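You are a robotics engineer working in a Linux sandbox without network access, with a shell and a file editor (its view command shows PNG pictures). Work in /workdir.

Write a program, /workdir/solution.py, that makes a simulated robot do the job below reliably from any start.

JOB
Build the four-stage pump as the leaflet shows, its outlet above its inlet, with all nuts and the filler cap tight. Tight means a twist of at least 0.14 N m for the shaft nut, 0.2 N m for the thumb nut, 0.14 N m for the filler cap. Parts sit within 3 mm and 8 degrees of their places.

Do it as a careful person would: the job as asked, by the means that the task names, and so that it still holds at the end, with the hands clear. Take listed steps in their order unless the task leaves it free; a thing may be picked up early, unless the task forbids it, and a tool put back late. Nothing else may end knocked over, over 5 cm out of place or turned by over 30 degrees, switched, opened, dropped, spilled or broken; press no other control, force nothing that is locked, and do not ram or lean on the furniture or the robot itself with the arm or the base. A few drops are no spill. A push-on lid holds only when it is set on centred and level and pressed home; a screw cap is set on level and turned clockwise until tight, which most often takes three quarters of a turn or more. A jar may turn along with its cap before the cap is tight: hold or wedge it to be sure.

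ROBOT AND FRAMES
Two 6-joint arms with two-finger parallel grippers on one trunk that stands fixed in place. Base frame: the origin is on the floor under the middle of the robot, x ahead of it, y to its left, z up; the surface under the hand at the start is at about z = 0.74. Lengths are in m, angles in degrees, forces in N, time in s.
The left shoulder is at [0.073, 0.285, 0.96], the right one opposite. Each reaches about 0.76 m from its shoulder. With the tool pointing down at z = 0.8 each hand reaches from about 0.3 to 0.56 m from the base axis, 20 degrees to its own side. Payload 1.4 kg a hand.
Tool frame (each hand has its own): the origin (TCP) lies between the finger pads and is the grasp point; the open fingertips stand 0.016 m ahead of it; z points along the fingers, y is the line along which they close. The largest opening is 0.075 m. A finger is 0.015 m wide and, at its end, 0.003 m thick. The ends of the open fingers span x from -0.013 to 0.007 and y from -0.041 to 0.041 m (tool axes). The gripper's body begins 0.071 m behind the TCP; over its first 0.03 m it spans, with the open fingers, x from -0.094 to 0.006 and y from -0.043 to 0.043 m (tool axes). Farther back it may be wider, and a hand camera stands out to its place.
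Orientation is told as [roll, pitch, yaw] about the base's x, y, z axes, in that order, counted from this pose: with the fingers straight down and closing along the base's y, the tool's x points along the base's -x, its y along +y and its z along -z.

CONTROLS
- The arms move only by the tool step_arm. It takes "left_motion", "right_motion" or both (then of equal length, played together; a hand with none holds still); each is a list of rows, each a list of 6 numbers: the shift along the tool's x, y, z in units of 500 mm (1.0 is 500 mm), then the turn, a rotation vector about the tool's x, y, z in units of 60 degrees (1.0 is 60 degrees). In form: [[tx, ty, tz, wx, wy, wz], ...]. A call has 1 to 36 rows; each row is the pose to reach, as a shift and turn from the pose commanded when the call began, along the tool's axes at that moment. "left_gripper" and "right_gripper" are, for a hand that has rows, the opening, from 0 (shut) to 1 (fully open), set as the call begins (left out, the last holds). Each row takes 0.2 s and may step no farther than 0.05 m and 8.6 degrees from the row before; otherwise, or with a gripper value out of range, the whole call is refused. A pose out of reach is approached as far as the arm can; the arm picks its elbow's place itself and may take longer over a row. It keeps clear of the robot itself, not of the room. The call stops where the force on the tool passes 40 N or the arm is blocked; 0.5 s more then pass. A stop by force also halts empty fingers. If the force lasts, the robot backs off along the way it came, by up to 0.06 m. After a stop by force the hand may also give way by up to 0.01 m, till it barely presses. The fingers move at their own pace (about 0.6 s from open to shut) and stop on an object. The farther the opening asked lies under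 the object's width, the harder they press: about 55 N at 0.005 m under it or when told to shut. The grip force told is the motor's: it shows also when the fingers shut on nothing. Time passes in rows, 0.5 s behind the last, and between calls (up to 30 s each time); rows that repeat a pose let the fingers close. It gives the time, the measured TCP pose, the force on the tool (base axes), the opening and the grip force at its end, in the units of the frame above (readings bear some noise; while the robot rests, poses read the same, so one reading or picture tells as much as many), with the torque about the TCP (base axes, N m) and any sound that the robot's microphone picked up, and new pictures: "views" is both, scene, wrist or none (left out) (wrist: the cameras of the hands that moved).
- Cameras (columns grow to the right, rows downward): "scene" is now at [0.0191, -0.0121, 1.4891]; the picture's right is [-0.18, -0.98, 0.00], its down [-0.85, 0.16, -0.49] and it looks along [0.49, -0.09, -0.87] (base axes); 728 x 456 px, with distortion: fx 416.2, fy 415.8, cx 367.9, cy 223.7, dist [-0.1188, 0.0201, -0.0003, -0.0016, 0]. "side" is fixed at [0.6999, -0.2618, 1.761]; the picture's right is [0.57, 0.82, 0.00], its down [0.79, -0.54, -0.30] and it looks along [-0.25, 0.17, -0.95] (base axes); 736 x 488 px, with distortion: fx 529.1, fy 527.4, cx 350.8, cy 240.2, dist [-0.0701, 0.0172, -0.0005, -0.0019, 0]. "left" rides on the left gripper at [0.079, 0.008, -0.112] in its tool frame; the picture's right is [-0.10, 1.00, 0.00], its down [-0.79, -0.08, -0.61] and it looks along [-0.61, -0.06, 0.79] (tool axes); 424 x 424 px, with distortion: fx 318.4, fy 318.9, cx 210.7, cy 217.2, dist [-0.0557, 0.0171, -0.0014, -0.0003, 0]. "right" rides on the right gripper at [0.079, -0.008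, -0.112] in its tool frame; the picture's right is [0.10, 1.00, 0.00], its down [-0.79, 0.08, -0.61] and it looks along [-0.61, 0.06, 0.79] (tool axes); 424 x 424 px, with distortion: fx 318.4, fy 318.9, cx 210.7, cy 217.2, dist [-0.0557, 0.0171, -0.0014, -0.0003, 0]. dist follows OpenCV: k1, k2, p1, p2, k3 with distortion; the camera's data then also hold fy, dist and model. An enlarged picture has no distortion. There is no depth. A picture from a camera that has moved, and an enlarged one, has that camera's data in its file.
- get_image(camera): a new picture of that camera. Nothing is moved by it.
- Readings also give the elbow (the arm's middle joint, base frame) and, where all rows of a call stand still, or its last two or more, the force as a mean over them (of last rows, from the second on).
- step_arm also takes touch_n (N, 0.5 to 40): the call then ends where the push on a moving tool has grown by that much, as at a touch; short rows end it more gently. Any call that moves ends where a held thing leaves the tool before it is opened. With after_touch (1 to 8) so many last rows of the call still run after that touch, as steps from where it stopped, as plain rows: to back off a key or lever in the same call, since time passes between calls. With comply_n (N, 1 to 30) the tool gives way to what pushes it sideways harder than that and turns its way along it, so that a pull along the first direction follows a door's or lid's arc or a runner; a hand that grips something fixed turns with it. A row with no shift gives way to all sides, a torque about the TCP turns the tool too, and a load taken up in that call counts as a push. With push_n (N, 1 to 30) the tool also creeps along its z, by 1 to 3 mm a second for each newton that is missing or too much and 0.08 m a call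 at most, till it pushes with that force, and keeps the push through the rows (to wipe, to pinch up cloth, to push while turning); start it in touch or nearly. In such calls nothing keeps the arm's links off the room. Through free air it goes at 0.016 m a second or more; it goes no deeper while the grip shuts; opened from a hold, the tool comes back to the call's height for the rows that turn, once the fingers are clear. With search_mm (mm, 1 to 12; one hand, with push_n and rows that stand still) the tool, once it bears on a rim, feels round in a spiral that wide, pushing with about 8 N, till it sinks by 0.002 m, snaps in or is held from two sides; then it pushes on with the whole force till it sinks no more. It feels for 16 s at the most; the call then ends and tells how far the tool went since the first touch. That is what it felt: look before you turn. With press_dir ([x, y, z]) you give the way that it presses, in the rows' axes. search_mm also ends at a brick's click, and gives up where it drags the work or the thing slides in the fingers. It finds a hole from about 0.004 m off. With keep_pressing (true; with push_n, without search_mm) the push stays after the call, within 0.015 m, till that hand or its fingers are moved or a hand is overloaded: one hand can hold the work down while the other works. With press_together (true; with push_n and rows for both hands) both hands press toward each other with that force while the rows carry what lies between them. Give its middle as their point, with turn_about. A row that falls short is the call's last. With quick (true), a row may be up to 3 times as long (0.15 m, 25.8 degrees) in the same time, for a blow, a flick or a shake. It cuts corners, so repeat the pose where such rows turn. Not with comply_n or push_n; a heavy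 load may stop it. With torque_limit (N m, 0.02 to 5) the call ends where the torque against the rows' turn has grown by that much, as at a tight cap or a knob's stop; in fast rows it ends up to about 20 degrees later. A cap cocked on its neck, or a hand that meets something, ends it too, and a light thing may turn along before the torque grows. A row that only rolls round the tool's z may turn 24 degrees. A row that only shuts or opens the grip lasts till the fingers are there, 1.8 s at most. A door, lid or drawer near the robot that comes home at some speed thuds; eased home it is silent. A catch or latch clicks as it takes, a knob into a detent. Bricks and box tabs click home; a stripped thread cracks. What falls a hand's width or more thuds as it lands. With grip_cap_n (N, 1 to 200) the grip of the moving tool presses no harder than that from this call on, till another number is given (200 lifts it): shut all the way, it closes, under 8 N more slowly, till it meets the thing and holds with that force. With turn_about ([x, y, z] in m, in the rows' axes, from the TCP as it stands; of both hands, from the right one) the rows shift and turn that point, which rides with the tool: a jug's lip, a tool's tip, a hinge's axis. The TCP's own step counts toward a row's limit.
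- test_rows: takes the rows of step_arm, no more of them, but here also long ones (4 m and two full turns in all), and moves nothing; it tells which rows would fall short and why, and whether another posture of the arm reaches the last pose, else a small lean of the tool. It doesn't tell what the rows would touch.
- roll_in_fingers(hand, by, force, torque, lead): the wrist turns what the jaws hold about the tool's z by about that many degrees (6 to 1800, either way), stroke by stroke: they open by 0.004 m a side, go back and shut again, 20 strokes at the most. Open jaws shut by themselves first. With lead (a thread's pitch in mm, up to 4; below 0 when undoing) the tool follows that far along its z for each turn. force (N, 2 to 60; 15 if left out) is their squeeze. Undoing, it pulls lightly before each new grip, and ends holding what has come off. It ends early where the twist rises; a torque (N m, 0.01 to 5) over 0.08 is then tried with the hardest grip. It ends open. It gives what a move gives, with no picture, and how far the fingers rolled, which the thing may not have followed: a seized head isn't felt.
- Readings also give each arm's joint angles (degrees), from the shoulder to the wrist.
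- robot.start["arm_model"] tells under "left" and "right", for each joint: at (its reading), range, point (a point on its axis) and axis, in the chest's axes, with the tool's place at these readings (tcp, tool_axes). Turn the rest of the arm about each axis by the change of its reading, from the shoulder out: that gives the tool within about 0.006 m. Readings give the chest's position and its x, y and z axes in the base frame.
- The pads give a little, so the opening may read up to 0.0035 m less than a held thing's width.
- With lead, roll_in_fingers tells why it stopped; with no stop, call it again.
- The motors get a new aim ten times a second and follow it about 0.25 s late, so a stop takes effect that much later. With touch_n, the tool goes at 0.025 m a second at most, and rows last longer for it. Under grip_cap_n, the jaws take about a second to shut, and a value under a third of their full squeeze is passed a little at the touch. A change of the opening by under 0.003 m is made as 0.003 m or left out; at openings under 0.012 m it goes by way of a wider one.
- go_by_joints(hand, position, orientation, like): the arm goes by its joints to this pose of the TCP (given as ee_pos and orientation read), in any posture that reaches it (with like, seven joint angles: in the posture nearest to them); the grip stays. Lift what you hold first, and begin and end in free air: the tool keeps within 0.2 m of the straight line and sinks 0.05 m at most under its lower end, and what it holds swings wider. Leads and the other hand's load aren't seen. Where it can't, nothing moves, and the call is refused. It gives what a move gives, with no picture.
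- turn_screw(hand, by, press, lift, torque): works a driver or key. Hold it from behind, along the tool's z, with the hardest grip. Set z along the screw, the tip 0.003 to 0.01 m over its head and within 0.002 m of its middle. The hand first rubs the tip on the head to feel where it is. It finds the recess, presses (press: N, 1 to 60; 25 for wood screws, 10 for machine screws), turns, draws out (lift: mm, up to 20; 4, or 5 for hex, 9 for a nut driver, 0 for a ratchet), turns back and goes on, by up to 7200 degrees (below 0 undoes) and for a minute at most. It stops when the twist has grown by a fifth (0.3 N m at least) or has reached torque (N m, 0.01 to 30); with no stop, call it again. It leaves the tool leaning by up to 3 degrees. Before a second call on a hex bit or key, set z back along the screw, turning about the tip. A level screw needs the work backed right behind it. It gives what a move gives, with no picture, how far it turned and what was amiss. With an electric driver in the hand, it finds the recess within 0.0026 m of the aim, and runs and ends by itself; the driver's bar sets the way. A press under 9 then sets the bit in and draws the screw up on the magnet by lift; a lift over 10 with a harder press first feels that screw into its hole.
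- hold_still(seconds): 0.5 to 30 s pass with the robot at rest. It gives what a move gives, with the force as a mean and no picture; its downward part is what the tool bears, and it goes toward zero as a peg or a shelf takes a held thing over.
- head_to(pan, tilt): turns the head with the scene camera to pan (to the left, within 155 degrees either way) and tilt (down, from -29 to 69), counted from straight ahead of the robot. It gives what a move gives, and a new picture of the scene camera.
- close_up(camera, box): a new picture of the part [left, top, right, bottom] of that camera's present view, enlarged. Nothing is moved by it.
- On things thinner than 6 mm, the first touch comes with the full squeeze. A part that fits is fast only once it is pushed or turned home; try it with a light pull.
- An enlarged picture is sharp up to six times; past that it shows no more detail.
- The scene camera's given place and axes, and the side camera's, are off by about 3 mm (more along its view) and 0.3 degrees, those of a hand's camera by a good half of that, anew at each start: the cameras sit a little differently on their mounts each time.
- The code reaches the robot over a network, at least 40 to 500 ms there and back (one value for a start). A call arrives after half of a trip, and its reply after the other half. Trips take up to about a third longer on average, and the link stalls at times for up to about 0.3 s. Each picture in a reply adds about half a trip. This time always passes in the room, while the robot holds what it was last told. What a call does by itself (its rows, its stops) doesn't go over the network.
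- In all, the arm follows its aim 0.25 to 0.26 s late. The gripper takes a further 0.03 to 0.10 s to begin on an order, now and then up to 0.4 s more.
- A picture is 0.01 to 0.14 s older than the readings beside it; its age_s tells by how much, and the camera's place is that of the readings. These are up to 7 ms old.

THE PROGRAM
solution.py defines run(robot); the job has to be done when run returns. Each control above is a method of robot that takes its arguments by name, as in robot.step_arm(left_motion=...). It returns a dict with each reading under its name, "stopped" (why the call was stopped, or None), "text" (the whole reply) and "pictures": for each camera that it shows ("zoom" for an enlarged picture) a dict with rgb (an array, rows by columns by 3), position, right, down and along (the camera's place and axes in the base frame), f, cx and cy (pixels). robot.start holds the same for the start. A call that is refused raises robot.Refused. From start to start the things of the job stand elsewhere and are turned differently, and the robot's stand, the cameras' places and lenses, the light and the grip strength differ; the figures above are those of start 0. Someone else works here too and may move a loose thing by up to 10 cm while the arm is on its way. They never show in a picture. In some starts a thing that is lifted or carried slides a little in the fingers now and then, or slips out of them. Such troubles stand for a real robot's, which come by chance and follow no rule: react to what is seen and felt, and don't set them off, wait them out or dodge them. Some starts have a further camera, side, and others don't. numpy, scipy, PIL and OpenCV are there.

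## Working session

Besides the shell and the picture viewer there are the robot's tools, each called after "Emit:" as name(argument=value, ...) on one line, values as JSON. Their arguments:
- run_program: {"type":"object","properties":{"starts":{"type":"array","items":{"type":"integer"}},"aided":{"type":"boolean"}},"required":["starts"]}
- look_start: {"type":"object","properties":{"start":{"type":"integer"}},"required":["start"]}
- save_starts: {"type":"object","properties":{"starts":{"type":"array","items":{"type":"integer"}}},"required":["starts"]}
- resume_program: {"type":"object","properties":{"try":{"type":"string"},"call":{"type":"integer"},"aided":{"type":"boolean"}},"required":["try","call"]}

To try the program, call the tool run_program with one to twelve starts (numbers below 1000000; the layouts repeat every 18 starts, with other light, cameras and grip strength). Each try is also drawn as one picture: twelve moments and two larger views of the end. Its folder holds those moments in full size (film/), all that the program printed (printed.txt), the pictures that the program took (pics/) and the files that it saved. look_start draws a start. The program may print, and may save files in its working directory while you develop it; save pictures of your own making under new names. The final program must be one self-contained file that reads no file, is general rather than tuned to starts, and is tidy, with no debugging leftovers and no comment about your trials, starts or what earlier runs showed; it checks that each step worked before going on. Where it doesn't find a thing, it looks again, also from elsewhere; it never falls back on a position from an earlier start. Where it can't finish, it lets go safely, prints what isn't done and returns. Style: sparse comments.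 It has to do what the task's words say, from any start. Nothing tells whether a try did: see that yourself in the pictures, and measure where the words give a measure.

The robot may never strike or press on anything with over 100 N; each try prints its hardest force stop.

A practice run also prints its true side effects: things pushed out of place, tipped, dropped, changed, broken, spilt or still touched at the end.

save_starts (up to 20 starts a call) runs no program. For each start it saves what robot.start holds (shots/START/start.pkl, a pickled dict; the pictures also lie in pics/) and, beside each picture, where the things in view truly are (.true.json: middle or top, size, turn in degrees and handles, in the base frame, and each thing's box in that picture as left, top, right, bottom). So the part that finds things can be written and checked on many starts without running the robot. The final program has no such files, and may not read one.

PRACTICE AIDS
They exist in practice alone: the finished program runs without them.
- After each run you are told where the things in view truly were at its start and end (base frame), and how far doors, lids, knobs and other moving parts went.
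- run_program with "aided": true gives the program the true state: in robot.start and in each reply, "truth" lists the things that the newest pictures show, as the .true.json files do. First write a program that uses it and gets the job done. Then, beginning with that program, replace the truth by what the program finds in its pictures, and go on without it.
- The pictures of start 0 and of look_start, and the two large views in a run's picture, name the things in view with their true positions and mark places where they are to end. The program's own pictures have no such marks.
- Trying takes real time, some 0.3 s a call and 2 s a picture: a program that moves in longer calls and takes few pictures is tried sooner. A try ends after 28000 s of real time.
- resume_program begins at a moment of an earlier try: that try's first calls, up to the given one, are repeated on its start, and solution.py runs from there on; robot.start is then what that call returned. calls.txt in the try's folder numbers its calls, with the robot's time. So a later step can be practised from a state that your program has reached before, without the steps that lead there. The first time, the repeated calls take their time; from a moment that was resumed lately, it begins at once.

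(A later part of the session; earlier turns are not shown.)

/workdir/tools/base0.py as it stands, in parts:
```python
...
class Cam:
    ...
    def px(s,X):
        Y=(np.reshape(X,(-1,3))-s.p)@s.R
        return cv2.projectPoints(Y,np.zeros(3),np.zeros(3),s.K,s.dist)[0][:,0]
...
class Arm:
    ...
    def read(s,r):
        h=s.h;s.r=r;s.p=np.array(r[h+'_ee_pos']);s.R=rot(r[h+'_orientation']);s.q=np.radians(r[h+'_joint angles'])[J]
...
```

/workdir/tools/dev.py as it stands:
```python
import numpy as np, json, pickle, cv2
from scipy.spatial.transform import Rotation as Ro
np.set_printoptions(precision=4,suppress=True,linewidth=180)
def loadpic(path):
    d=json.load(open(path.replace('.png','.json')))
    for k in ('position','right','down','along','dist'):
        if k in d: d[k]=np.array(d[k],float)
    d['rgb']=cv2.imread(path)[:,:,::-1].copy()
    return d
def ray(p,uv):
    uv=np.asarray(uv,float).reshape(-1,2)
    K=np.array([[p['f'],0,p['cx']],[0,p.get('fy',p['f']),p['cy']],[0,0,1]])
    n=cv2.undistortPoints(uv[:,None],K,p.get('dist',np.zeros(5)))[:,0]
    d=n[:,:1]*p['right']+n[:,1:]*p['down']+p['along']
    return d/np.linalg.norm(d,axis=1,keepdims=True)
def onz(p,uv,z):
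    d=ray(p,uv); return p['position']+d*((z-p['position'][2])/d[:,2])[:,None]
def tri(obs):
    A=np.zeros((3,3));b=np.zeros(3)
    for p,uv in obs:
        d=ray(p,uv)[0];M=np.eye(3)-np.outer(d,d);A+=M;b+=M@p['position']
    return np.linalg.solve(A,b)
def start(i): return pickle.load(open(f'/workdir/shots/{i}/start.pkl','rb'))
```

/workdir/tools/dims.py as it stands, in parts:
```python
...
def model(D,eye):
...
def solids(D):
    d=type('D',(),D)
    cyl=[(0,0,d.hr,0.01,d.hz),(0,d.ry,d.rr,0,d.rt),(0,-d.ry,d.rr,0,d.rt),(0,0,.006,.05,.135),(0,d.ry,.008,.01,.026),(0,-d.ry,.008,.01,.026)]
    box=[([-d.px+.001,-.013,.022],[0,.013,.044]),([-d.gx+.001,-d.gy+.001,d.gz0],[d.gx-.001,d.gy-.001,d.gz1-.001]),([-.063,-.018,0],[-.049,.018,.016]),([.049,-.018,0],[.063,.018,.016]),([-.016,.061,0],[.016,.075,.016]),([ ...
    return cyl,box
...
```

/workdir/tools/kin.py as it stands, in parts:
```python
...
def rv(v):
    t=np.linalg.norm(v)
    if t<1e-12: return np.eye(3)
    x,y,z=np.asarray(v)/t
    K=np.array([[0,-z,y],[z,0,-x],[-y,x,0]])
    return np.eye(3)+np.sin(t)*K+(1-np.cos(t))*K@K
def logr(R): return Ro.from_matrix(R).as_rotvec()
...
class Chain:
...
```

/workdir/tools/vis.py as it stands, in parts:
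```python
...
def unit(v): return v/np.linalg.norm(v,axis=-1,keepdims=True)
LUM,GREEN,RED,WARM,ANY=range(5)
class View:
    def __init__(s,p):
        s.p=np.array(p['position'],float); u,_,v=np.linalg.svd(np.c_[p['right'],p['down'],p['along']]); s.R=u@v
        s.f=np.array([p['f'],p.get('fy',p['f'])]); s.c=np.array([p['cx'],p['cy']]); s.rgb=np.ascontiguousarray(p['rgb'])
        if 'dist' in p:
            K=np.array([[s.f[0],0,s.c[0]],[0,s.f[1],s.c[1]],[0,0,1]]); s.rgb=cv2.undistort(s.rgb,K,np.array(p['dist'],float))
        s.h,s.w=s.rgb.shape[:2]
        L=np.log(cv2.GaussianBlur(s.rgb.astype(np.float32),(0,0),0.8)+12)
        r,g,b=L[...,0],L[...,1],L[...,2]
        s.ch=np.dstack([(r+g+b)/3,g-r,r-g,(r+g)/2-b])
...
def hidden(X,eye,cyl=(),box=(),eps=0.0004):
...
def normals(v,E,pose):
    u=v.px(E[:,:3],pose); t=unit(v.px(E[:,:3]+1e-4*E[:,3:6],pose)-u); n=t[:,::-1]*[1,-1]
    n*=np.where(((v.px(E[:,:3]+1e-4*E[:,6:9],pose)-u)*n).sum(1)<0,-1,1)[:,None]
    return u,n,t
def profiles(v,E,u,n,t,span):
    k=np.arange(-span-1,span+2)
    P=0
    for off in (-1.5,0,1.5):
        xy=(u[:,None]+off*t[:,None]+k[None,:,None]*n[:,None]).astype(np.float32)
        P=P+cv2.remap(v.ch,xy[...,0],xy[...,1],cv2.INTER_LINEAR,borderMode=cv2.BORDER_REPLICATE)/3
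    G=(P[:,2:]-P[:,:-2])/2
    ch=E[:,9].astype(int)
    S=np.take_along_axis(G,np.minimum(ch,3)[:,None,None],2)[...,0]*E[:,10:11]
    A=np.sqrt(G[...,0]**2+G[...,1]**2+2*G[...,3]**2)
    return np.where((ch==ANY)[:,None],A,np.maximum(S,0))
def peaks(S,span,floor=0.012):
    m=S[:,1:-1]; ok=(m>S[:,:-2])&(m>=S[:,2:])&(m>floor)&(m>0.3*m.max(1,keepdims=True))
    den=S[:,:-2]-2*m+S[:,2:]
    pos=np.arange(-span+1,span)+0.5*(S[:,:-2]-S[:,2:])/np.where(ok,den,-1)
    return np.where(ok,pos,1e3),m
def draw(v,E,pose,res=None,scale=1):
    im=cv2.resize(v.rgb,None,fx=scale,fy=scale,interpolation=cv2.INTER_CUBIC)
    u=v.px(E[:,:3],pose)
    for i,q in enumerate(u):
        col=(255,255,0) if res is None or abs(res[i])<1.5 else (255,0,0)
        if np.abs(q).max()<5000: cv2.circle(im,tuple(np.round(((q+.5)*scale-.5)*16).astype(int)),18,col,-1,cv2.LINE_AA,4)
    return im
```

Emit:
run_program(starts=[6,17])

```text
start 6: the program ran to its end; ended at 224 s after 231 calls; force stops 0; side effects: none; picture: runs/006_start6/film.png
truly, at the start (base frame, m): shaft seal middle [0.435, -0.132, 0.749], turned -94.0 degrees; impeller middle [0.609, -0.064, 0.746], turned -83.0 degrees; shaft sleeve middle [0.431, -0.185, 0.75], turned -94.0 degrees; diffuser middle [0.51, 0.296, 0.754], turned -83.0 degrees; impeller middle [0.543, -0.275, 0.746], turned -43.0 degrees; shaft sleeve middle [0.427, -0.238, 0.75], turned -94.0 degrees; diffuser middle [0.361, 0.143, 0.754], turned 180.0 degrees; impeller middle [0.613, 0.022, 0.746], turned 146.0 degrees; shaft sleeve middle [0.423, -0.291, 0.75], turned -94.0 degrees; diffuser middle [0.46, 0.211, 0.754], turned -164.0 degrees; impeller middle [0.565, 0.18, 0.746], turned -17.0 degrees; diffuser middle [0.639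, 0.326, 0.754], turned -36.0 degrees; outlet head middle [0.364, 0.354, 0.76], turned -153.0 degrees; rod collar middle [0.381, -0.128, 0.748], turned -94.0 degrees; rod collar middle [0.377, -0.181, 0.748], turned -94.0 degrees; shaft nut middle [0.419, -0.344, 0.751], turned -94.0 degrees
truly, at the end (base frame, m): shaft seal middle [0.435, -0.132, 0.749], turned -94.0 degrees; impeller middle [0.609, -0.064, 0.746], turned -83.0 degrees; shaft sleeve middle [0.431, -0.185, 0.75], turned -94.0 degrees; diffuser middle [0.51, 0.296, 0.754], turned -83.0 degrees; impeller middle [0.543, -0.275, 0.746], turned -43.0 degrees; shaft sleeve middle [0.427, -0.238, 0.75], turned -94.0 degrees; diffuser middle [0.361, 0.143, 0.754], turned 180.0 degrees; impeller middle [0.613, 0.022, 0.746], turned 146.0 degrees; shaft sleeve middle [0.423, -0.291, 0.75], turned -94.0 degrees; diffuser middle [0.46, 0.211, 0.754], turned -164.0 degrees; impeller middle [0.565, 0.18, 0.746], turned -17.0 degrees; diffuser middle [0.639, 0.326, 0.754], turned -36.0 degrees; outlet head middle [0.364, 0.354, 0.76], turned -153.0 degrees; rod collar middle [0.381, -0.128, 0.748], turned -94.0 degrees; rod collar middle [0.377, -0.181, 0.748], turned -94.0 degrees; shaft nut middle [0.419, -0.344, 0.751], turned -94.0 degrees
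sync [0.22, 0.47, 0.98] [0.2203 0.4716 0.9801] None
sync [0.22, -0.47, 0.98] [ 0.2204 -0.4728  0.9797] None
sync [0.4  0.12 1.08] [0.4014 0.1217 1.0841] None
sync [0.4  0.12 1.08] [0.4012 0.1205 1.0786] None

start 17: the program ran to its end; ended at 231 s after 231 calls; force stops 0; side effects: none; picture: runs/006_start17/film.png
truly, at the start (base frame, m): shaft seal middle [0.493, -0.044, 0.749], turned -97.0 degrees; impeller middle [0.686, 0.242, 0.746], turned 64.0 degrees; shaft sleeve middle [0.487, -0.096, 0.75], turned -97.0 degrees; diffuser middle [0.568, 0.287, 0.754], turned -155.0 degrees; impeller middle [0.623, -0.256, 0.746], turned -103.0 degrees; shaft sleeve middle [0.481, -0.149, 0.75], turned -97.0 degrees; diffuser middle [0.457, 0.368, 0.754], turned 43.0 degrees; impeller middle [0.611, -0.135, 0.746], turned 1.0 degrees; shaft sleeve middle [0.475, -0.202, 0.75], turned -97.0 degrees; diffuser middle [0.585, 0.414, 0.754], turned -35.0 degrees; impeller middle [0.757, -0.169, 0.746], turned 155.0 degrees; diffuser middle [0.653, -0.042, 0.754], turned -178.0 degrees; outlet head middle [0.416, 0.101, 0.76], turned -31.0 degrees; rod collar middle [0.439, -0.037, 0.748], turned -97.0 degrees; rod collar middle [0.433, -0.09, 0.748], turned -97.0 degrees; shaft nut middle [0.468, -0.254, 0.751], turned -97.0 degrees
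truly, at the end (base frame, m): shaft seal middle [0.493, -0.044, 0.749], turned -97.0 degrees; impeller middle [0.686, 0.242, 0.746], turned 64.0 degrees; shaft sleeve middle [0.487, -0.096, 0.75], turned -97.0 degrees; diffuser middle [0.568, 0.287, 0.754], turned -155.0 degrees; impeller middle [0.623, -0.256, 0.746], turned -103.0 degrees; shaft sleeve middle [0.481, -0.149, 0.75], turned -97.0 degrees; diffuser middle [0.457, 0.368, 0.754], turned 43.0 degrees; impeller middle [0.611, -0.135, 0.746], turned 1.0 degrees; shaft sleeve middle [0.475, -0.202, 0.75], turned -97.0 degrees; diffuser middle [0.585, 0.414, 0.754], turned -35.0 degrees; impeller middle [0.757, -0.169, 0.746], turned 155.0 degrees; diffuser middle [0.653, -0.042, 0.754], turned -178.0 degrees; outlet head middle [0.416, 0.101, 0.76], turned -31.0 degrees; rod collar middle [0.439, -0.037, 0.748], turned -97.0 degrees; rod collar middle [0.433, -0.09, 0.748], turned -97.0 degrees; shaft nut middle [0.468, -0.254, 0.751], turned -97.0 degrees
sync [0.22, 0.47, 0.98] [0.2212 0.4722 0.9798] None
sync [0.22, -0.47, 0.98] [ 0.2209 -0.4716  0.9792] None
sync [0.4  0.12 1.08] [0.4015 0.1213 1.0837] None
sync [0.4  0.12 1.08] [0.401  0.1206 1.0813] None
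```

```bash
cd /workdir; cat >> tools/dev.py <<'E'
def loadlog(run):
    L=pickle.load(open(f'/workdir/runs/{run}/log.pkl','rb'))
    for p in L['pics']: p['pic']['rgb']=cv2.imdecode(p['pic']['rgb'],1)
    return L
def show(ims,cols,scale=1,out='/tmp/m.png'):
    ims=[cv2.resize(i,None,fx=scale,fy=scale,interpolation=cv2.INTER_AREA if scale<1 else cv2.INTER_CUBIC) for i in ims]
    h=max(i.shape[0] for i in ims);w=max(i.shape[1] for i in ims);rows=-(-len(ims)//cols)
    W=np.zeros((rows*h,cols*w,3),np.uint8)
    for k,i in enumerate(ims): W[k//cols*h:k//cols*h+i.shape[0],k%cols*w:k%cols*w+i.shape[1]]=i
    cv2.imwrite(out,W[:,:,::-1])
E
cat > /tmp/a.py <<'E'
import sys; sys.path.insert(0,'/workdir/tools')
from dev import *; from vis import *
L=loadlog('006_start6')
g=[p for p in L['pics'] if p['tag']=='grip']
ims=[]
for p in g:
    v=View(p['pic']); im=(255*(v.rgb/255.)**0.6).astype(np.uint8)
    # grid of tool coords
    for a in np.arange(-.1,.101,.02):
        for z in np.arange(-.14,.021,.02):
            X=p['p']+p['R']@([a,0,z] if len(ims)==0 else [0,a,z]); q=v.px(X)
            cv2.circle(im,tuple(np.round(q).astype(int)),2,(255,0,0) if abs(a)+abs(z)<1e-6 else (0,255,255),-1)
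    ims.append(im)
ims+= [np.hstack([p['pic']['rgb'][::1] for p in L['pics'][k:k+3:2]])[:,:728] for k in (1,60)]
show(ims,2)
E
python3 /tmp/a.py
```

```text
(no output)
```

View /tmp/m.png

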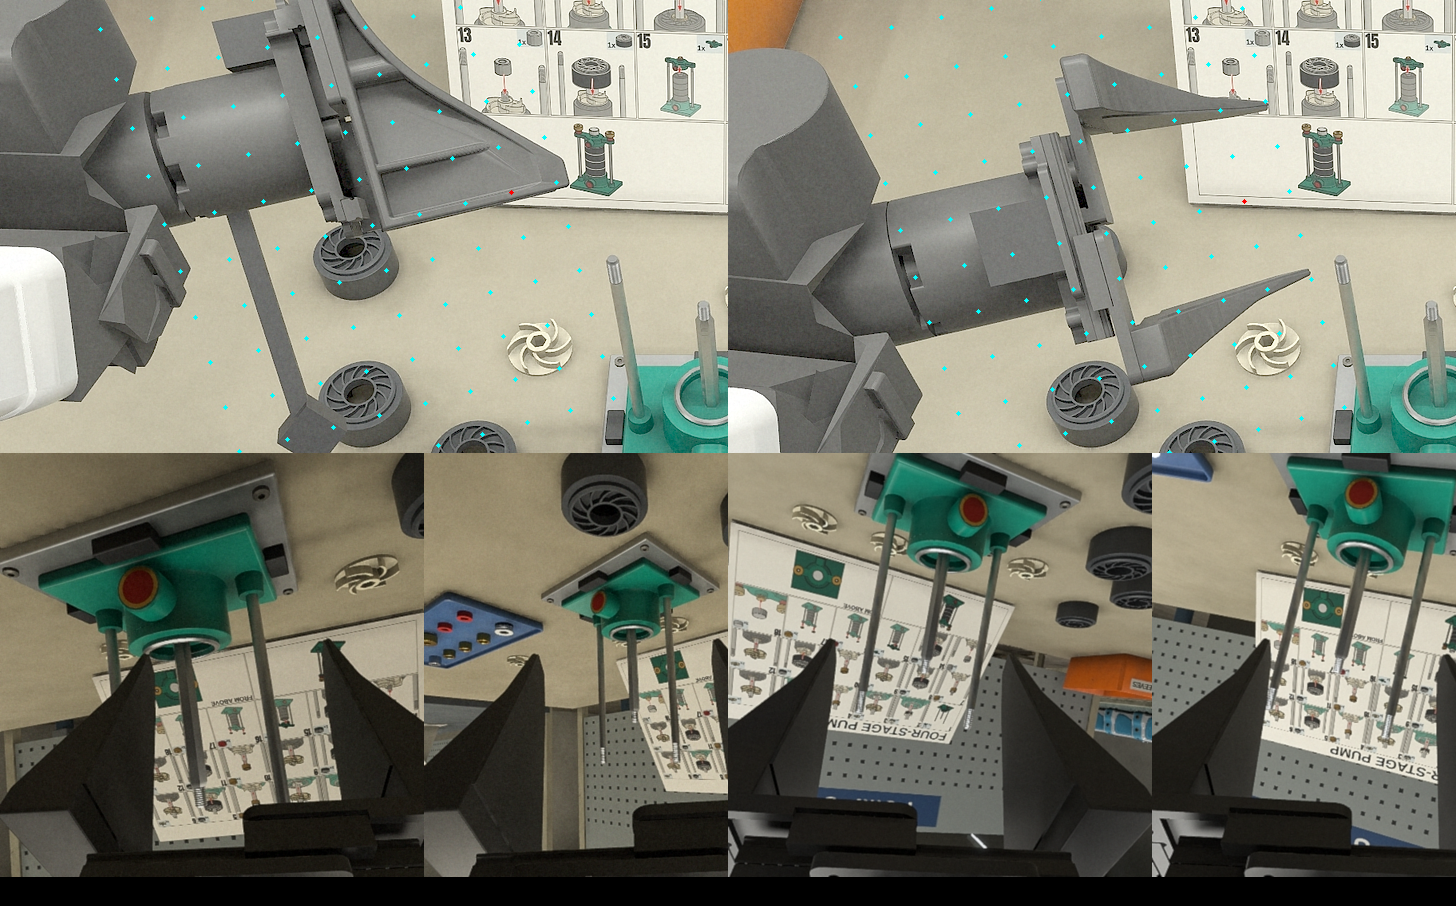

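```bash
cd /workdir; cat >> tools/vis.py <<'E'
def skew(v): return np.array([[0,-v[2],v[1]],[v[2],0,-v[0]],[-v[1],v[0],0]])
def moved(t0,R0,tw): return t0+tw[:3],rv(tw[3:])@R0
def rel(v,t,R): return (v.p-t)@R,R.T@v.R
def jac(v,X,t,R):
    """pixel motion of object points per twist of the object"""
    W=X@R.T; Y=(W+t-v.p)@v.R
    D=(v.R.T[None,:2]-(Y[:,:2]/Y[:,2:])[:,:,None]*v.R.T[None,2:])*(v.f[None,:,None]/Y[:,2,None,None])
    return np.concatenate([D,np.cross(W[:,None],D)],2)
def usable(v,E,pose,mask=None):
    ok=(E[:,:3]-pose[0])@pose[1][:,2]>0.02
    u=v.px(E[:,:3],pose); ok&=(u>3).all(1)&(u<[v.w-4,v.h-4]).all(1)
    if mask is not None:
        k=np.clip(u,0,[v.w-1,v.h-1]).astype(int); ok&=mask[k[:,1],k[:,0]]==0
    return E[ok]
def shifts(v,E,pose,reach,mask,count):
    """image shifts within reach that lay the model's edges on the picture's"""
    k=max(1,int(np.ceil(reach/22))); w,h=v.w//k,v.h//k
    I=cv2.GaussianBlur(cv2.resize(v.ch[:h*k,:w*k],(w,h),interpolation=cv2.INTER_AREA),(0,0),1.0)
    gy,gx=np.gradient(I,axis=(0,1)); m=int(np.ceil(reach/k))
    if mask is not None:
        bad=cv2.resize(mask,(w,h),interpolation=cv2.INTER_NEAREST)>0; gx[bad]=0; gy[bad]=0
    u,n,t=normals(v,E,pose); q=np.round((u+.5)/k-.5).astype(int); S=np.zeros((2*m+1,2*m+1),np.float32)
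    gx,gy=[np.pad(g,((m+1,m+2),(m+1,m+2),(0,0))) for g in (gx,gy)]
    for (x,y),d,e in zip(q+1,n.astype(np.float32),E):
        sl=np.s_[y:y+2*m+1,x:x+2*m+1]; c=int(e[9])
        if c==ANY:
            a=gx[sl]*d[0]+gy[sl]*d[1]; b=gx[sl]*d[1]-gy[sl]*d[0]
            r=0.6*(np.sqrt(a[...,0]**2+a[...,1]**2+2*a[...,3]**2)-np.sqrt(b[...,0]**2+b[...,1]**2+2*b[...,3]**2))
        else:
            r=(gx[sl][...,c]*d[0]+gy[sl][...,c]*d[1])*e[10]-0.7*np.abs(gx[sl][...,c]*d[1]-gy[sl][...,c]*d[0])
        r=np.maximum(r,0); S+=r/(r+0.03)
    out=[]
    for _ in range(count):
        y,x=np.unravel_index(S.argmax(),S.shape); out.append(np.array([x-m,y-m],float)*k); S[max(0,y-3):y+4,max(0,x-3):x+4]=0
    return out,k
class Fit: pass
def fit(v,model,t0,R0,B,mask=None,count=3,noise=1.5):
    """pose of a model near (t0,R0); the columns of B are the one-sigma twists that it may be off by"""
    E0=usable(v,model(rel(v,t0,R0)[0]),rel(v,t0,R0),mask)
    if len(E0)<8: return None
    Jm=jac(v,E0[:,:3],t0,R0)@B; Jc=Jm.mean(0); reach=float(np.clip(3*np.linalg.norm(Jc,2),6,130))
    cands,k=shifts(v,E0,rel(v,t0,R0),reach,mask,count)
    wide=float(np.clip(2*np.sqrt(((Jm-Jc)**2).sum((1,2)).mean()),2*k+3,22))
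    best=None
    for d in cands:
        x=Jc.T@np.linalg.solve(Jc@Jc.T+np.eye(2),d)
        for span in (wide,wide*.6+1,wide*.3+2,4,3):
            t,R=moved(t0,R0,B@x); pose=rel(v,t,R); E=usable(v,model(pose[0]),pose,mask)
            if len(E)<8: break
            u,n,tg=normals(v,E,pose); sp=int(span)+2; pos,mag=peaks(profiles(v,E,u,n,tg,sp),sp)
            A=np.einsum('ni,nij->nj',n,jac(v,E[:,:3],t,R))@B; x0=x.copy(); rel_mag=mag/(mag.max(1,keepdims=True)+1e-6)
            for sc in np.geomspace(span*.6,max(span*.25,.8),4):
                r=pos-(A@(x-x0))[:,None]
                j=np.argmax(rel_mag/(1+(r/sc)**2),1); i=np.arange(len(j)); r=r[i,j]
                w=np.where(np.abs(r)<50,1/(1+(r/sc)**2)**2,0)*mag[i,j]/(mag[i,j]+0.02)/max(noise,sc)**2
                H=(A*w[:,None]).T@A+np.eye(len(x)); x=x+np.linalg.solve(H,A.T@(w*r)-x)
        else:
            f=Fit(); f.t,f.R=moved(t0,R0,B@x); f.x=x; f.cov=B@np.linalg.inv(H)@B.T; f.E=E; f.res=r; f.q=u+pos[i,j][:,None]*n; f.n=n
            f.good=np.abs(r)<1.5; f.share=f.good.mean(); f.info=None
            f.score=(np.exp(-.5*(r/1.0)**2)*mag[i,j]/(mag[i,j]+0.02)).sum()/max(len(E),len(E0))-0.002*x@x
            if best is None or f.score>best.score: best=f
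    return best
def camera_basis(v,t,sp,sr):
    """twists of an object at t that stand for errors of the camera's place and aim"""
    B=np.zeros((6,6)); B[:3,:3]=np.eye(3)*sp; B[3:,3:]=np.eye(3)*sr; B[:3,3:]=-skew(t-v.p)*sr
    return B
E
cat > tools/calfit.py <<'E'
import sys; sys.path.insert(0,'/workdir/tools')
from dev import *; from vis import *; import dims, time
D=pickle.load(open('/workdir/tools/D.pkl','rb'))
def pump(eye):
    E=dims.model(D,eye); return E[~hidden(E[:,:3],eye,*dims.solids(D))]
def finger_mask(v):
    g=v.rgb.max(2); m=(cv2.blur(g,(3,3))<60).astype(np.uint8)&(v.rgb.max(2).astype(int)-v.rgb.min(2)<16)
    m=cv2.morphologyEx(m.astype(np.uint8),cv2.MORPH_OPEN,np.ones((5,5))); n,l=cv2.connectedComponents(m)
    k=np.unique(l[-3]); return cv2.dilate(np.isin(l,k[k>0]).astype(np.uint8),np.ones((7,7)))
if __name__=='__main__':
  for run in sys.argv[1:]:
    L=loadlog(run); v=View(L['pics'][0]['pic'])
    f=fit(v,pump,L['b'],np.eye(3),np.diag([.006,.006,.003,.004,.004,.03])); print(f.t,np.degrees(logr(f.R)),f.score,f.share)
    t0,R0=f.t,f.R; out=[]; ims=[]; T=time.time()
    for k,p in enumerate(L['pics']):
        if p['tag'] not in('left','right'): continue
        v=View(p['pic']); m=finger_mask(v)
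        f=fit(v,pump,t0,R0,camera_basis(v,t0,.008,.05),m)
        e,Rc=rel(v,f.t,f.R); cp=t0+R0@e; cR=R0@Rc
        if k%9==1: print(k,p['tag'],'%.2f %.2f'%(f.score,f.share),(cp-v.p)*1e3,np.degrees(logr(cR@v.R.T)))
        out.append(dict(k=k,t=f.t,R=f.R,cp=cp,cR=cR,score=f.score,cov=f.cov,E=f.E,q=f.q,n=f.n,good=f.good))
        ims.append(draw(v,f.E,rel(v,f.t,f.R),f.res))
    print(time.time()-T,np.sort([o['score'] for o in out])[[0,1,2,3,5,10,20,50]])
    pickle.dump(dict(out=out,t0=t0,R0=R0),open(f'/workdir/runs/{run}_fit.pkl','wb'))
    o=np.argsort([o['score'] for o in out]); show([ims[i] for i in o[[0,1,2,3,10,20,50,80]]],4)
E
python3 tools/calfit.py 006_start17 006_start6
```

```text
[0.5977 0.1033 0.7397] [ 0.1221  0.0474 -0.1187] 0.7600921719776361 0.9696132596685083
1 left 0.64 0.95 [-1.7522  7.0301  3.4269] [ 1.2429 -2.5601 -0.1565]
10 left 0.68 0.91 [-2.3219  6.5099 -1.5663] [-0.5799 -2.0779 -0.9661]
19 left 0.68 0.95 [ 5.6875 12.1853 -2.5188] [ 0.563  -3.0539 -0.5934]
28 left 0.68 0.92 [-3.7549  3.3299 -3.5357] [-1.2176 -1.6941 -0.7712]
37 left 0.62 0.84 [-0.5163 10.3787  1.6713] [ 1.5219 -2.7804 -0.0011]
46 left 0.65 0.89 [-1.9465  1.7318 -4.7141] [-1.2873 -1.1956 -0.4919]
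55 right 0.63 0.85 [ 9.8861 -1.148  -5.4344] [-2.8492  0.3869 -0.1434]
64 right 0.67 0.91 [ 8.5464 -0.35   -6.8715] [-1.7667  0.8605  0.1795]
73 right 0.70 0.93 [ 8.8716  0.3765 -5.344 ] [-1.9315  1.0456  0.4412]
82 right 0.66 0.91 [ 9.1432 -1.8963 -7.8893] [-2.4554  0.4028  0.21  ]
91 right 0.66 0.87 [ 9.1659 -0.781  -7.4817] [-1.4101  1.183  -0.1464]
100 right 0.62 0.83 [ 9.3594 -0.116  -4.8691] [-1.981   1.6367  0.0741]
7.755177021026611 [0.5637 0.582  0.5861 0.5925 0.5969 0.6104 0.6205 0.6458]
[0.4936 0.0528 0.7373] [0.1046 0.0785 0.1492] 0.8168675542719083 0.983739837398374
1 left 0.57 0.88 [10.19   19.1589 -9.7981] [ 6.3516  3.3574 -1.5577]
10 left 0.37 0.55 [ 2.5704 24.9926 -9.9223] [ 4.0153  1.8507 -2.136 ]
19 left 0.69 0.94 [ 9.3022 15.4229 -7.1595] [ 5.2657  2.162  -2.4085]
28 left 0.57 0.90 [ 8.3148 14.4953 -7.2195] [ 5.179   3.249  -1.8006]
37 left 0.63 0.86 [ 5.9455  3.7832 -5.6663] [ 1.9309  3.425  -1.3672]
46 left 0.34 0.48 [-0.2457  8.5157  1.1108] [5.713  3.084  1.1675]
55 right 0.65 0.88 [-2.3329 -0.0166 -7.8155] [-0.3757 -1.7145 -1.2679]
64 right 0.65 0.86 [-2.981   1.1815 -6.8419] [-0.4614 -1.593  -1.2869]
73 right 0.66 0.89 [-1.6665  0.7317 -6.5481] [-0.5824 -1.703  -1.2021]
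82 right 0.69 0.91 [-2.5764  1.8306 -8.7174] [-0.3865 -1.435  -1.294 ]
91 right 0.66 0.88 [ -2.8228   4.7955 -10.7369] [ 0.1881 -2.3797 -0.4295]
100 right 0.65 0.88 [-1.9732  1.5202 -8.9004] [ 0.0351 -2.0183 -0.6391]
7.374157190322876 [0.2582 0.2658 0.3032 0.3403 0.3529 0.3852 0.5746 0.6324]
```

View /tmp/m.png

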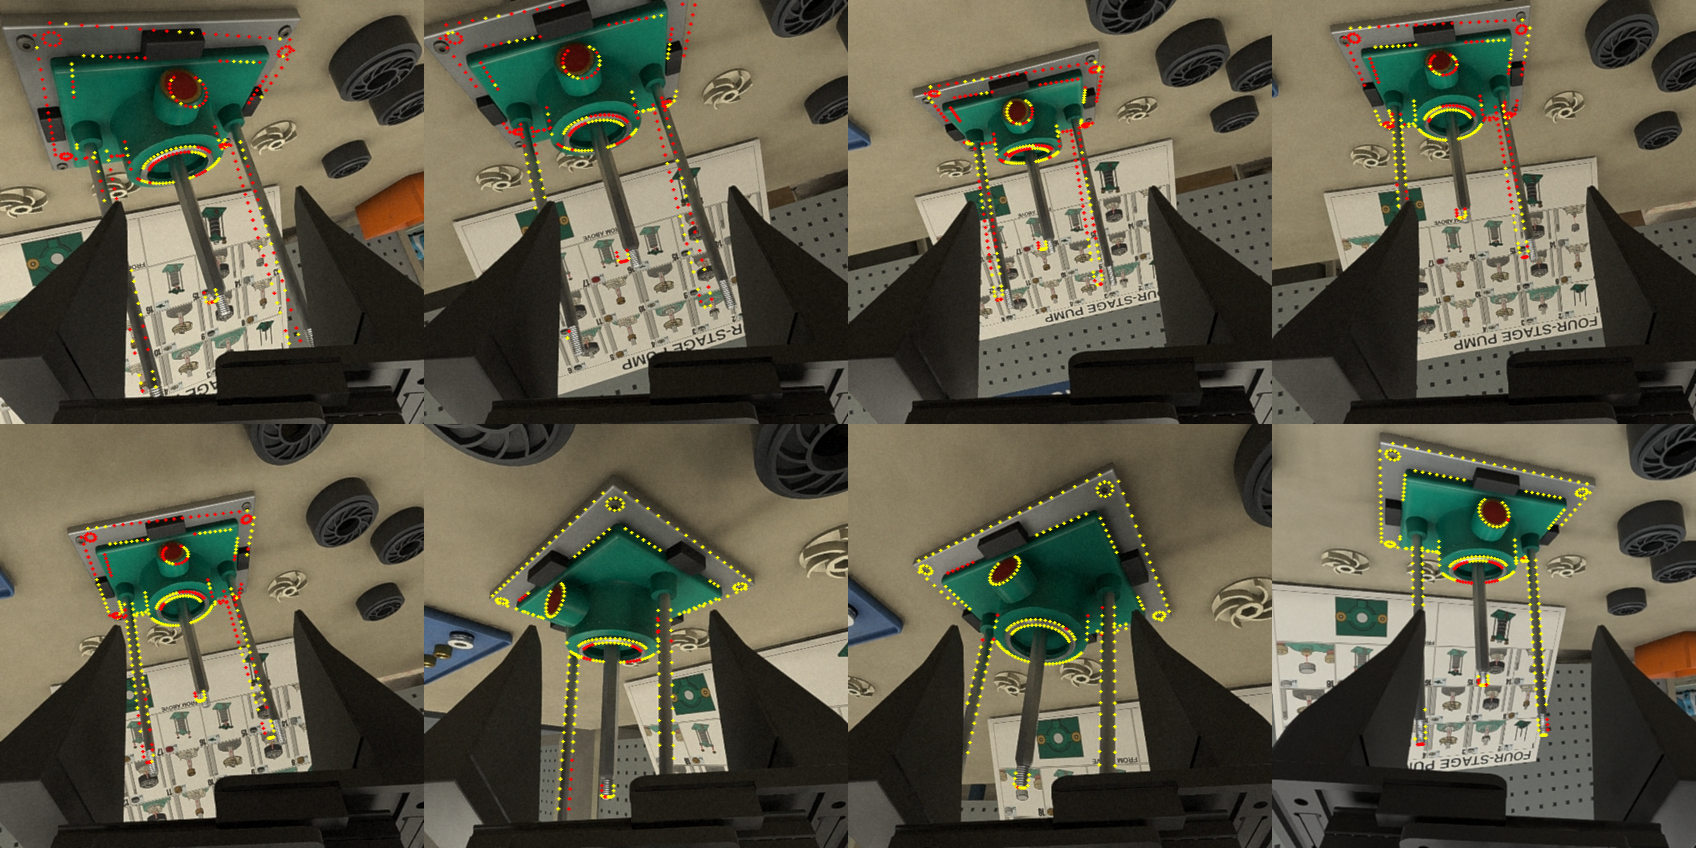

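```bash
cd /workdir; cat >> tools/vis.py <<'E'
def search(v,model,t0,R0,B,mask=None,enough=0.5,tries=14):
    """fit, begun anew from spread guesses of distance and turn until it is good"""
    rng=np.random.default_rng(0); best=None
    for k in range(tries):
        t,R=moved(t0,R0,B@rng.normal(size=B.shape[1])*(k>0))
        if k:
            a=unit(t-v.p); b=unit(t0-v.p); Q=rv(np.cross(a,b)); t,R=v.p+Q@(t-v.p),Q@R
        f=fit(v,model,t,R,B,mask,count=2)
        if f and (best is None or f.score>best.score): best=f
        if best and best.score>enough: break
    return best
E
sed -i 's/f=fit(v,pump,t0,R0,camera_basis(v,t0,.008,.05),m)/f=search(v,pump,t0,R0,camera_basis(v,t0,.010,.055),m)/; /if k%9==1/d' tools/calfit.py
cat > tools/bundle.py <<'E'
import sys; sys.path.insert(0,'/workdir/tools')
from dev import *; from vis import *; import dims, calfit
D=pickle.load(open('/workdir/tools/D.pkl','rb'))
items=[]
for run in sys.argv[1:]:
    L=loadlog(run); F=pickle.load(open(f'/workdir/runs/{run}_fit.pkl','rb'))
    for o in F['out'][::2]:
        if o['score']>.5:
            v=View(L['pics'][o['k']]['pic']); items.append([v,calfit.finger_mask(v),o['t'],o['R']])
keys=[k for k in D if k not in('ry','gz1')]
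for it,sp in enumerate((5,4,3,3,3)):
    H=np.eye(len(keys))/.002**2; g=np.zeros(len(keys)); back=[]; rs=[]
    for v,m,t,R in items:
        pose=rel(v,t,R); E=dims.model(D,pose[0]); ok=~hidden(E[:,:3],pose[0],*dims.solids(D))
        idx=usable(v,np.c_[E,np.arange(len(E))][ok],pose,m)[:,-1].astype(int); E=E[idx]
        u,n,tg=normals(v,E,pose); pos,mag=peaks(profiles(v,E,u,n,tg,sp+1),sp+1)
        j=np.argmax(mag/(1+(pos/(sp*.6))**2),1); r=pos[np.arange(len(j)),j]; w=np.where(np.abs(r)<50,1/(1+(r/(sp*.3))**2)**2,0)
        A=np.einsum('ni,nij->nj',n,jac(v,E[:,:3],t,R))
        C=np.array([((v.px(dims.model({**D,k:D[k]+1e-5},pose[0])[idx,:3],pose)-u)*n).sum(1)/1e-5 for k in keys]).T
        C[np.abs(C)>2e4]=0
        Haa=(A*w[:,None]).T@A; Hac=(A*w[:,None]).T@C; ga=A.T@(w*r)
        H+=(C*w[:,None]).T@C-Hac.T@np.linalg.solve(Haa,Hac); g+=C.T@(w*r)-Hac.T@np.linalg.solve(Haa,ga); back.append((Haa,Hac,ga)); rs.append(np.abs(r))
    d=np.linalg.solve(H,g)
    for k,x in zip(keys,d): D[k]+=x
    for itm,(Haa,Hac,ga) in zip(items,back): itm[2:]=moved(*itm[2:],np.linalg.solve(Haa,ga-Hac@d))
    print(np.median(np.concatenate(rs)))
print({k:round(float(v),5) for k,v in D.items()})
pickle.dump(D,open('/workdir/tools/D.pkl','wb'))
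E
python3 tools/calfit.py 006_start17 006_start6; python3 tools/bundle.py 006_start17 006_start6;python3 tools/calfit.py 006_start17 006_start6
```

```text
[0.5977 0.1033 0.7397] [ 0.1221  0.0474 -0.1187] 0.7600921719776361 0.9696132596685083
6.087149381637573 [0.5672 0.5838 0.5896 0.5963 0.6007 0.6134 0.6224 0.6468]
[0.4936 0.0528 0.7373] [0.1046 0.0785 0.1492] 0.8168675542719083 0.983739837398374
6.724482536315918 [0.5369 0.5559 0.5593 0.5786 0.5829 0.6083 0.6218 0.6502]
0.46850870879234024
0.2995867418983915
0.28591840223834053
0.27651749062474124
0.2714073633862598
{'fx': 0.06684, 'fz': -0.00055, 'gx': 0.04925, 'gy': 0.06182, 'gz0': 0.00354, 'gz1': 0.00903, 'sx': 0.05853, 'sy': 0.07085, 'sr': 0.00433, 'sz': 0.00143, 'hr': 0.03254, 'hz': 0.0451, 'ro': 0.02463, 'ri': 0.02018, 'rz': 0.05017, 'rz0': 0.04691, 'px': 0.04908, 'pz': 0.02459, 'pr': 0.01175, 'ry': 0.0506, 'rr': 0.00347, 'rt': 0.1905, 'rtr': 0.00422, 'st': 0.14734, 'str': 0.00379, 'sthr': 0.00372, 'rthr': 0.00357, 'fy': 0.07897}
[0.5987 0.1034 0.7389] [ 0.1492 -0.2186 -0.0867] 0.7273504330262542 0.9556786703601108
5.725627660751343 [0.6311 0.6357 0.6384 0.6407 0.6448 0.6624 0.679  0.7232]
[0.4956 0.053  0.7347] [ 0.0967 -0.3497  0.1285] 0.5810976794927912 0.8238482384823849
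7.100501537322998 [0.5607 0.5919 0.5993 0.6084 0.616  0.6247 0.6703 0.7116]
```

```bash
cd /workdir; python3 - <<'E'
s=open('tools/vis.py').read()
s=s.replace("""        L=np.log(cv2.GaussianBlur(s.rgb.astype(np.float32),(0,0),0.8)+12)
""","""        L=cv2.GaussianBlur(s.rgb.astype(np.float32),(0,0),0.8)/100
""")
s=s.replace("""    return np.where((ch==ANY)[:,None],A,np.maximum(S,0))
""","""    return np.where((ch==ANY)[:,None],A,np.maximum(S,0))/(P[...,0].mean(1,keepdims=True)+.15)
""")
s=s.replace("""    gy,gx=np.gradient(I,axis=(0,1));""","""    gy,gx=np.gradient(I,axis=(0,1))/(I[...,:1]+.15);""")
open('tools/vis.py','w').write(s)
E
python3 tools/calfit.py 006_start17 006_start6; python3 tools/bundle.py 006_start17 006_start6;python3 tools/calfit.py 006_start17 006_start6
cat > /tmp/a.py <<'E'
import sys; sys.path.insert(0,'/workdir/tools')
from dev import *; from kin import *; from vis import *
for run in ('006_start6','006_start17'):
  L=loadlog(run); F=pickle.load(open(f'/workdir/runs/{run}_fit.pkl','rb'))
  for h in ('left','right'):
    ch=Chain(L['start'],h); O=[o for o in F['out'] if L['pics'][o['k']]['tag']==h]; P=[L['pics'][o['k']] for o in O]; V=[View(p['pic']) for p in P]
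    tc=np.array([p['R'].T@(v.p-p['p']) for p,v in zip(P,V)]); Rc=Ro.from_matrix([p['R'].T@v.R for p,v in zip(P,V)])
    print(run,h,tc.mean(0)*1e3,tc.std(0)*1e3,Rc.mean().as_rotvec(degrees=True))
    tc=tc.mean(0);Rc=Rc.mean().as_matrix()
    ik=lambda p,R,q: ch.ik(p-R@Rc.T@tc,R@Rc.T,q)
    qm=np.array([ik(v.p,v.R,p['q']) for p,v in zip(P,V)]); qt=np.array([ik(o['cp'],o['cR'],p['q']) for p,o in zip(P,O)]); qc=np.array([ch.ik(p['cp'],p['cR'],p['q']) for p in P])
    print('read-q',np.degrees(qm-[p['q'] for p in P]).std(0))
    if run=='006_start6' and h=='left':
      for i in range(1,28): print(np.degrees(qm[i]).round(0),'| d',np.degrees(qc[i]-qc[i-1]).round(1),'| m-c',np.degrees(qm[i]-qc[i]).round(2),'| t-m',np.degrees(qt[i]-qm[i]).round(1))
    print('m-c',np.degrees(qm-qc).mean(0),np.degrees(qm-qc).std(0)); print('t-m',np.degrees(qt-qm).mean(0),np.degrees(qt-qm).std(0))
E
python3 /tmp/a.py
```

```text
[0.5995 0.1036 0.7379] [ 0.1453 -0.2738 -0.144 ] 0.6145562966540862 0.8670360110803325
5.9380810260772705 [0.5722 0.5795 0.5806 0.5815 0.5905 0.6178 0.642  0.6749]
[0.4945 0.0529 0.7366] [ 0.0948 -0.3504  0.1075] 0.5269722835341883 0.8428184281842819
7.825897455215454 [0.486  0.5073 0.5129 0.5174 0.5265 0.5866 0.5999 0.6658]
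0.35821959273039045
0.24874165240327767
0.2362507329708353
0.2282793756754996
0.22450635908795774
{'fx': 0.06699, 'fz': -0.00087, 'gx': 0.04981, 'gy': 0.06211, 'gz0': 0.00277, 'gz1': 0.00903, 'sx': 0.05862, 'sy': 0.07087, 'sr': 0.00446, 'sz': 0.00094, 'hr': 0.03301, 'hz': 0.04464, 'ro': 0.02435, 'ri': 0.02067, 'rz': 0.04933, 'rz0': 0.04565, 'px': 0.04969, 'pz': 0.02497, 'pr': 0.01128, 'ry': 0.0506, 'rr': 0.00367, 'rt': 0.1902, 'rtr': 0.00356, 'st': 0.14712, 'str': 0.00305, 'sthr': 0.00373, 'rthr': 0.00355, 'fy': 0.07904}
[0.5998 0.1036 0.7378] [ 0.1489 -0.1782 -0.0939] 0.7220590443560239 0.9362880886426593
5.99082612991333 [0.6401 0.6415 0.6446 0.6449 0.6498 0.6589 0.6719 0.7014]
[0.4947 0.0529 0.7363] [ 0.11   -0.1657  0.1145] 0.6582108375954712 0.959349593495935
7.194865703582764 [0.5005 0.5574 0.5806 0.5857 0.5928 0.6191 0.6569 0.7042]
006_start6 left [  78.6149    6.7882 -111.4173] [0.3395 0.4299 0.3265] [-28.4697 -31.3045  91.7435]
read-q [0.0753 0.0685 0.0782 0.1017 0.0523 0.0816]
[ 50.  38.  85.  47. 132.  66.] | d [ 12.4  23.2 -48.6  61.9  21.8  45.3] | m-c [ 0.24 -0.52  0.59 -0.15 -0.18  0.08] | t-m [-2.2  3.9 -3.8  3.3  0.9 -6.2]
[ 14. -28. 151.  13.  72. -14.] | d [-35.2 -66.9  67.  -34.6 -60.  -79.7] | m-c [-0.03  0.36 -0.34  0.04  0.02  0.08] | t-m [-1.2  6.1 -0.9  0.2  0.7 -4.2]
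[ 20.  16. 126.   1.  72. -14.] | d [  6.   44.3 -25.6 -10.8  -0.2  -0.3] | m-c [-0.41 -0.48  0.74 -0.95  0.22  0.2 ] | t-m [-1.6  5.1 -4.5  5.   0.6 -4.7]
[ 20.  18. 124.   2.  72. -15.] | d [-0.5  1.4 -1.6  0.3 -0.3 -0.5] | m-c [-0.18  0.03  0.15 -0.38  0.19  0.04] | t-m [-1.2  5.  -4.8  5.5  0.8 -4.7]
[ 20.  18. 124.   2.  72. -15.] | d [ 0.  -0.1 -0.   0.1  0.   0. ] | m-c [-0.25  0.09  0.14 -0.22  0.14 -0.01] | t-m [-1.3  5.  -4.6  5.3  0.7 -4.7]
[ 40.   1. 128.  13. 106.  26.] | d [ 19.8 -16.9   3.2  11.2  34.1  40.5] | m-c [ 0.25 -0.02  0.72 -0.18  0.34  0.14] | t-m [-2.5  4.3 -1.7  2.  -0.2 -5.7]
[31. 13. 92. 54. 87. 26.] | d [ -8.5  12.4 -35.2  40.6 -18.4   0.2] | m-c [-0.05 -0.12 -0.14  0.02 -0.13 -0.21] | t-m [-1.5  4.1 -3.6  4.6  0.8 -4.9]
[ 50.  18.  99.  48. 117.  51.] | d [19.1  4.8  6.9 -5.9 30.  25.3] | m-c [-0.09 -0.26 -0.18  0.27 -0.37 -0.14] | t-m [-2.4  3.5 -2.6  3.3  0.7 -5.8]
[ 44.  14. 119.  14. 113.  30.] | d [ -7.1  -5.1  20.8 -33.9  -4.6 -21.2] | m-c [ 0.22  0.67 -0.32  0.03  0.47  0.15] | t-m [-2.2  4.1 -2.7  3.1 -0.  -5.8]
[ 44.  13. 120.  14. 113.  30.] | d [ 0.1 -0.8  1.2 -0.3  0.1  0.1] | m-c [ 0.15  0.66 -0.33  0.14  0.4   0.1 ] | t-m [-2.5  3.  -1.1  1.7 -0.7 -5.9]
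[ 44.  13. 120.  14. 113.  30.] | d [ 0.4  0.3 -0.3  0.2  0.2  0.4] | m-c [-0.03  0.46 -0.03 -0.04  0.21 -0.2 ] | t-m [-2.4  4.  -2.4  2.8 -0.  -5.9]
[ 43.  49.  48.  79. 115.  69.] | d [ -1.2  37.2 -74.6  65.9   1.5  38.7] | m-c [ 0.4  -0.81  2.1  -0.86  0.38  0.06] | t-m [-1.4  6.2 -8.2  6.9  1.2 -5.1]
[  9.  -7. 131.  24.  72. -30.] | d [-34.3 -57.1  85.4 -55.9 -43.  -99.7] | m-c [ 0.26  0.56 -0.62  0.17  0.45  0.35] | t-m [-0.9  5.  -2.1  2.2  0.7 -4.1]
[39.  7. 99. 52. 99. 19.] | d [ 30.5  15.3 -33.   27.8  28.1  49.2] | m-c [ 0.   -0.4   0.39 -0.24 -0.19  0.02] | t-m [-2.1  3.5 -2.2  3.5  0.6 -5.4]
[ 51.  12. 134.  -5. 137.  34.] | d [ 12.7   4.4  35.6 -57.   37.4  15.5] | m-c [-0.16 -0.08 -0.12  0.11 -0.36 -0.24] | t-m [-3.   4.2 -1.9  0.7 -0.5 -6.9]
[ 52.  12. 134.  -4. 137.  34.] | d [ 0.5 -0.6  0.3  0.8  0.3  0.6] | m-c [-0.12  0.4  -0.12 -0.09 -0.43 -0.38] | t-m [-3.   4.3 -1.9  0.6 -0.5 -6.9]
[ 52.  12. 134.  -4. 137.  34.] | d [ 0.1 -0.4  0.   0.5  0.1  0.1] | m-c [-0.14  0.52 -0.24 -0.26 -0.47 -0.41] | t-m [-3.1  4.3 -1.8  0.4 -0.5 -7.1]
[ 37.  -0. 109.  40.  91.  24.] | d [-15.4 -11.  -25.6  44.9 -46.4 -11. ] | m-c [ 0.   -0.53  0.78 -0.84 -0.04  0.28] | t-m [-1.9  3.6 -1.8  3.1  0.4 -5.4]
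[ 48.  21.  88.  54. 119.  54.] | d [ 10.9  21.4 -21.   13.6  28.2  30.5] | m-c [ 0.01 -0.19  0.34 -0.29 -0.17 -0.05] | t-m [-2.1  3.4 -2.6  3.2  0.8 -5.7]
[  7.  -7. 139.  19.  58. -33.] | d [-41.3 -28.4  52.  -35.6 -61.3 -87.5] | m-c [ 0.18 -0.19 -0.36  0.21  0.32  0.17] | t-m [-0.8  5.7 -2.5  2.   0.9 -4.1]
[ 33. -29. 162.  -3. 100.   9.] | d [ 26.6 -22.6  22.6 -22.8  42.1  41.8] | m-c [-0.18  0.39 -0.19  0.65 -0.13  0.14] | t-m [-2.9  7.6 -0.7 -1.9 -0.5 -5.2]
[ 33. -29. 162.  -4. 100.   9.] | d [-0.2  0.4 -0.4 -0.1 -0.1 -0.1] | m-c [-0.09  0.12  0.19 -0.03 -0.03  0.22] | t-m [-2.8  7.5 -0.9 -1.4 -0.4 -5.1]
[ 33. -28. 162.  -5. 100.   9.] | d [ 0.4  0.9 -0.3 -0.5  0.3  0.3] | m-c [-0.42  0.17  0.29 -0.23 -0.35 -0.03] | t-m [-3.2  7.5 -0.8 -1.7 -0.9 -5.5]
[ 26.  24. 105.  26.  82.   8.] | d [ -7.1  52.2 -56.8  30.7 -18.1  -1. ] | m-c [ 0.2  -0.25  0.02 -0.31  0.23  0.12] | t-m [-1.3  4.7 -5.   5.7  0.9 -4.8]
[-15.   7. 103.  64.  46. -68.] | d [-41.6 -17.1  -2.2  38.  -36.7 -76.5] | m-c [ 0.16 -0.18  0.22 -0.33  0.49  0.3 ] | t-m [ 0.   4.3 -3.3  3.7  1.  -3. ]
[ 44.  15.  97.  53. 114.  43.] | d [ 60.    8.2  -6.  -10.9  69.  112.5] | m-c [-0.12 -0.46  0.45 -0.43 -0.23 -0.45] | t-m [-2.2  3.3 -2.2  3.   0.8 -5.7]
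[ 28.   3. 139.  -3.  90.  11.] | d [-16.4 -12.9  43.4 -56.3 -24.5 -32.6] | m-c [ 0.03  0.48 -0.31  0.07  0.24 -0.07] | t-m [-1.8  5.2 -3.   3.   0.3 -5. ]
m-c [ 0.0199  0.0061  0.1207 -0.1293  0.0313 -0.0122] [0.2323 0.3539 0.4351 0.3609 0.2773 0.2655]
t-m [-1.6912  4.6169 -2.4245  2.365   0.477  -5.0073] [1.11   1.1237 1.5235 2.0591 0.6468 1.3021]
006_start6 right [  78.8087   -7.237  -112.7974] [0.2703 0.243  0.2697] [-30.6136 -27.6599  81.0726]
read-q [0.0477 0.0753 0.0988 0.0738 0.0394 0.0509]
m-c [-0.0002 -0.0996  0.1669 -0.1237 -0.0282 -0.0294] [0.1908 0.3695 0.3979 0.3107 0.2539 0.2742]
t-m [ 0.6726  0.2841  1.8197 -2.5663  2.3328  0.8206] [0.4414 0.54   0.3824 0.3728 0.4231 0.4529]
006_start17 left [  79.0864    6.6698 -111.8804] [0.4117 0.2663 0.4415] [-28.4836 -31.3955  91.8247]
read-q [0.0803 0.084  0.1063 0.0666 0.0593 0.0619]
m-c [ 0.0621  0.0134  0.2271 -0.2687  0.0229  0.0736] [0.2038 0.3727 0.2998 0.3765 0.2752 0.3062]
t-m [-1.217  -1.3292  2.2058 -2.7758 -0.7709 -2.0253] [0.8875 1.0176 1.5704 1.6082 0.509  0.9517]
006_start17 right [  78.6055   -7.3303 -112.4797] [0.2755 0.3117 0.2523] [-30.6064 -27.8011  81.0899]
read-q [0.0496 0.0608 0.0627 0.0484 0.048  0.0403]
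m-c [ 0.005  -0.1175  0.1704 -0.0741  0.0097  0.0412] [0.1528 0.4535 0.513  0.4492 0.2493 0.2297]
t-m [-0.7557  3.6174 -3.5121  1.7376  0.3758 -1.5556] [0.4946 0.8455 1.972  1.428  0.4251 0.6085]
```

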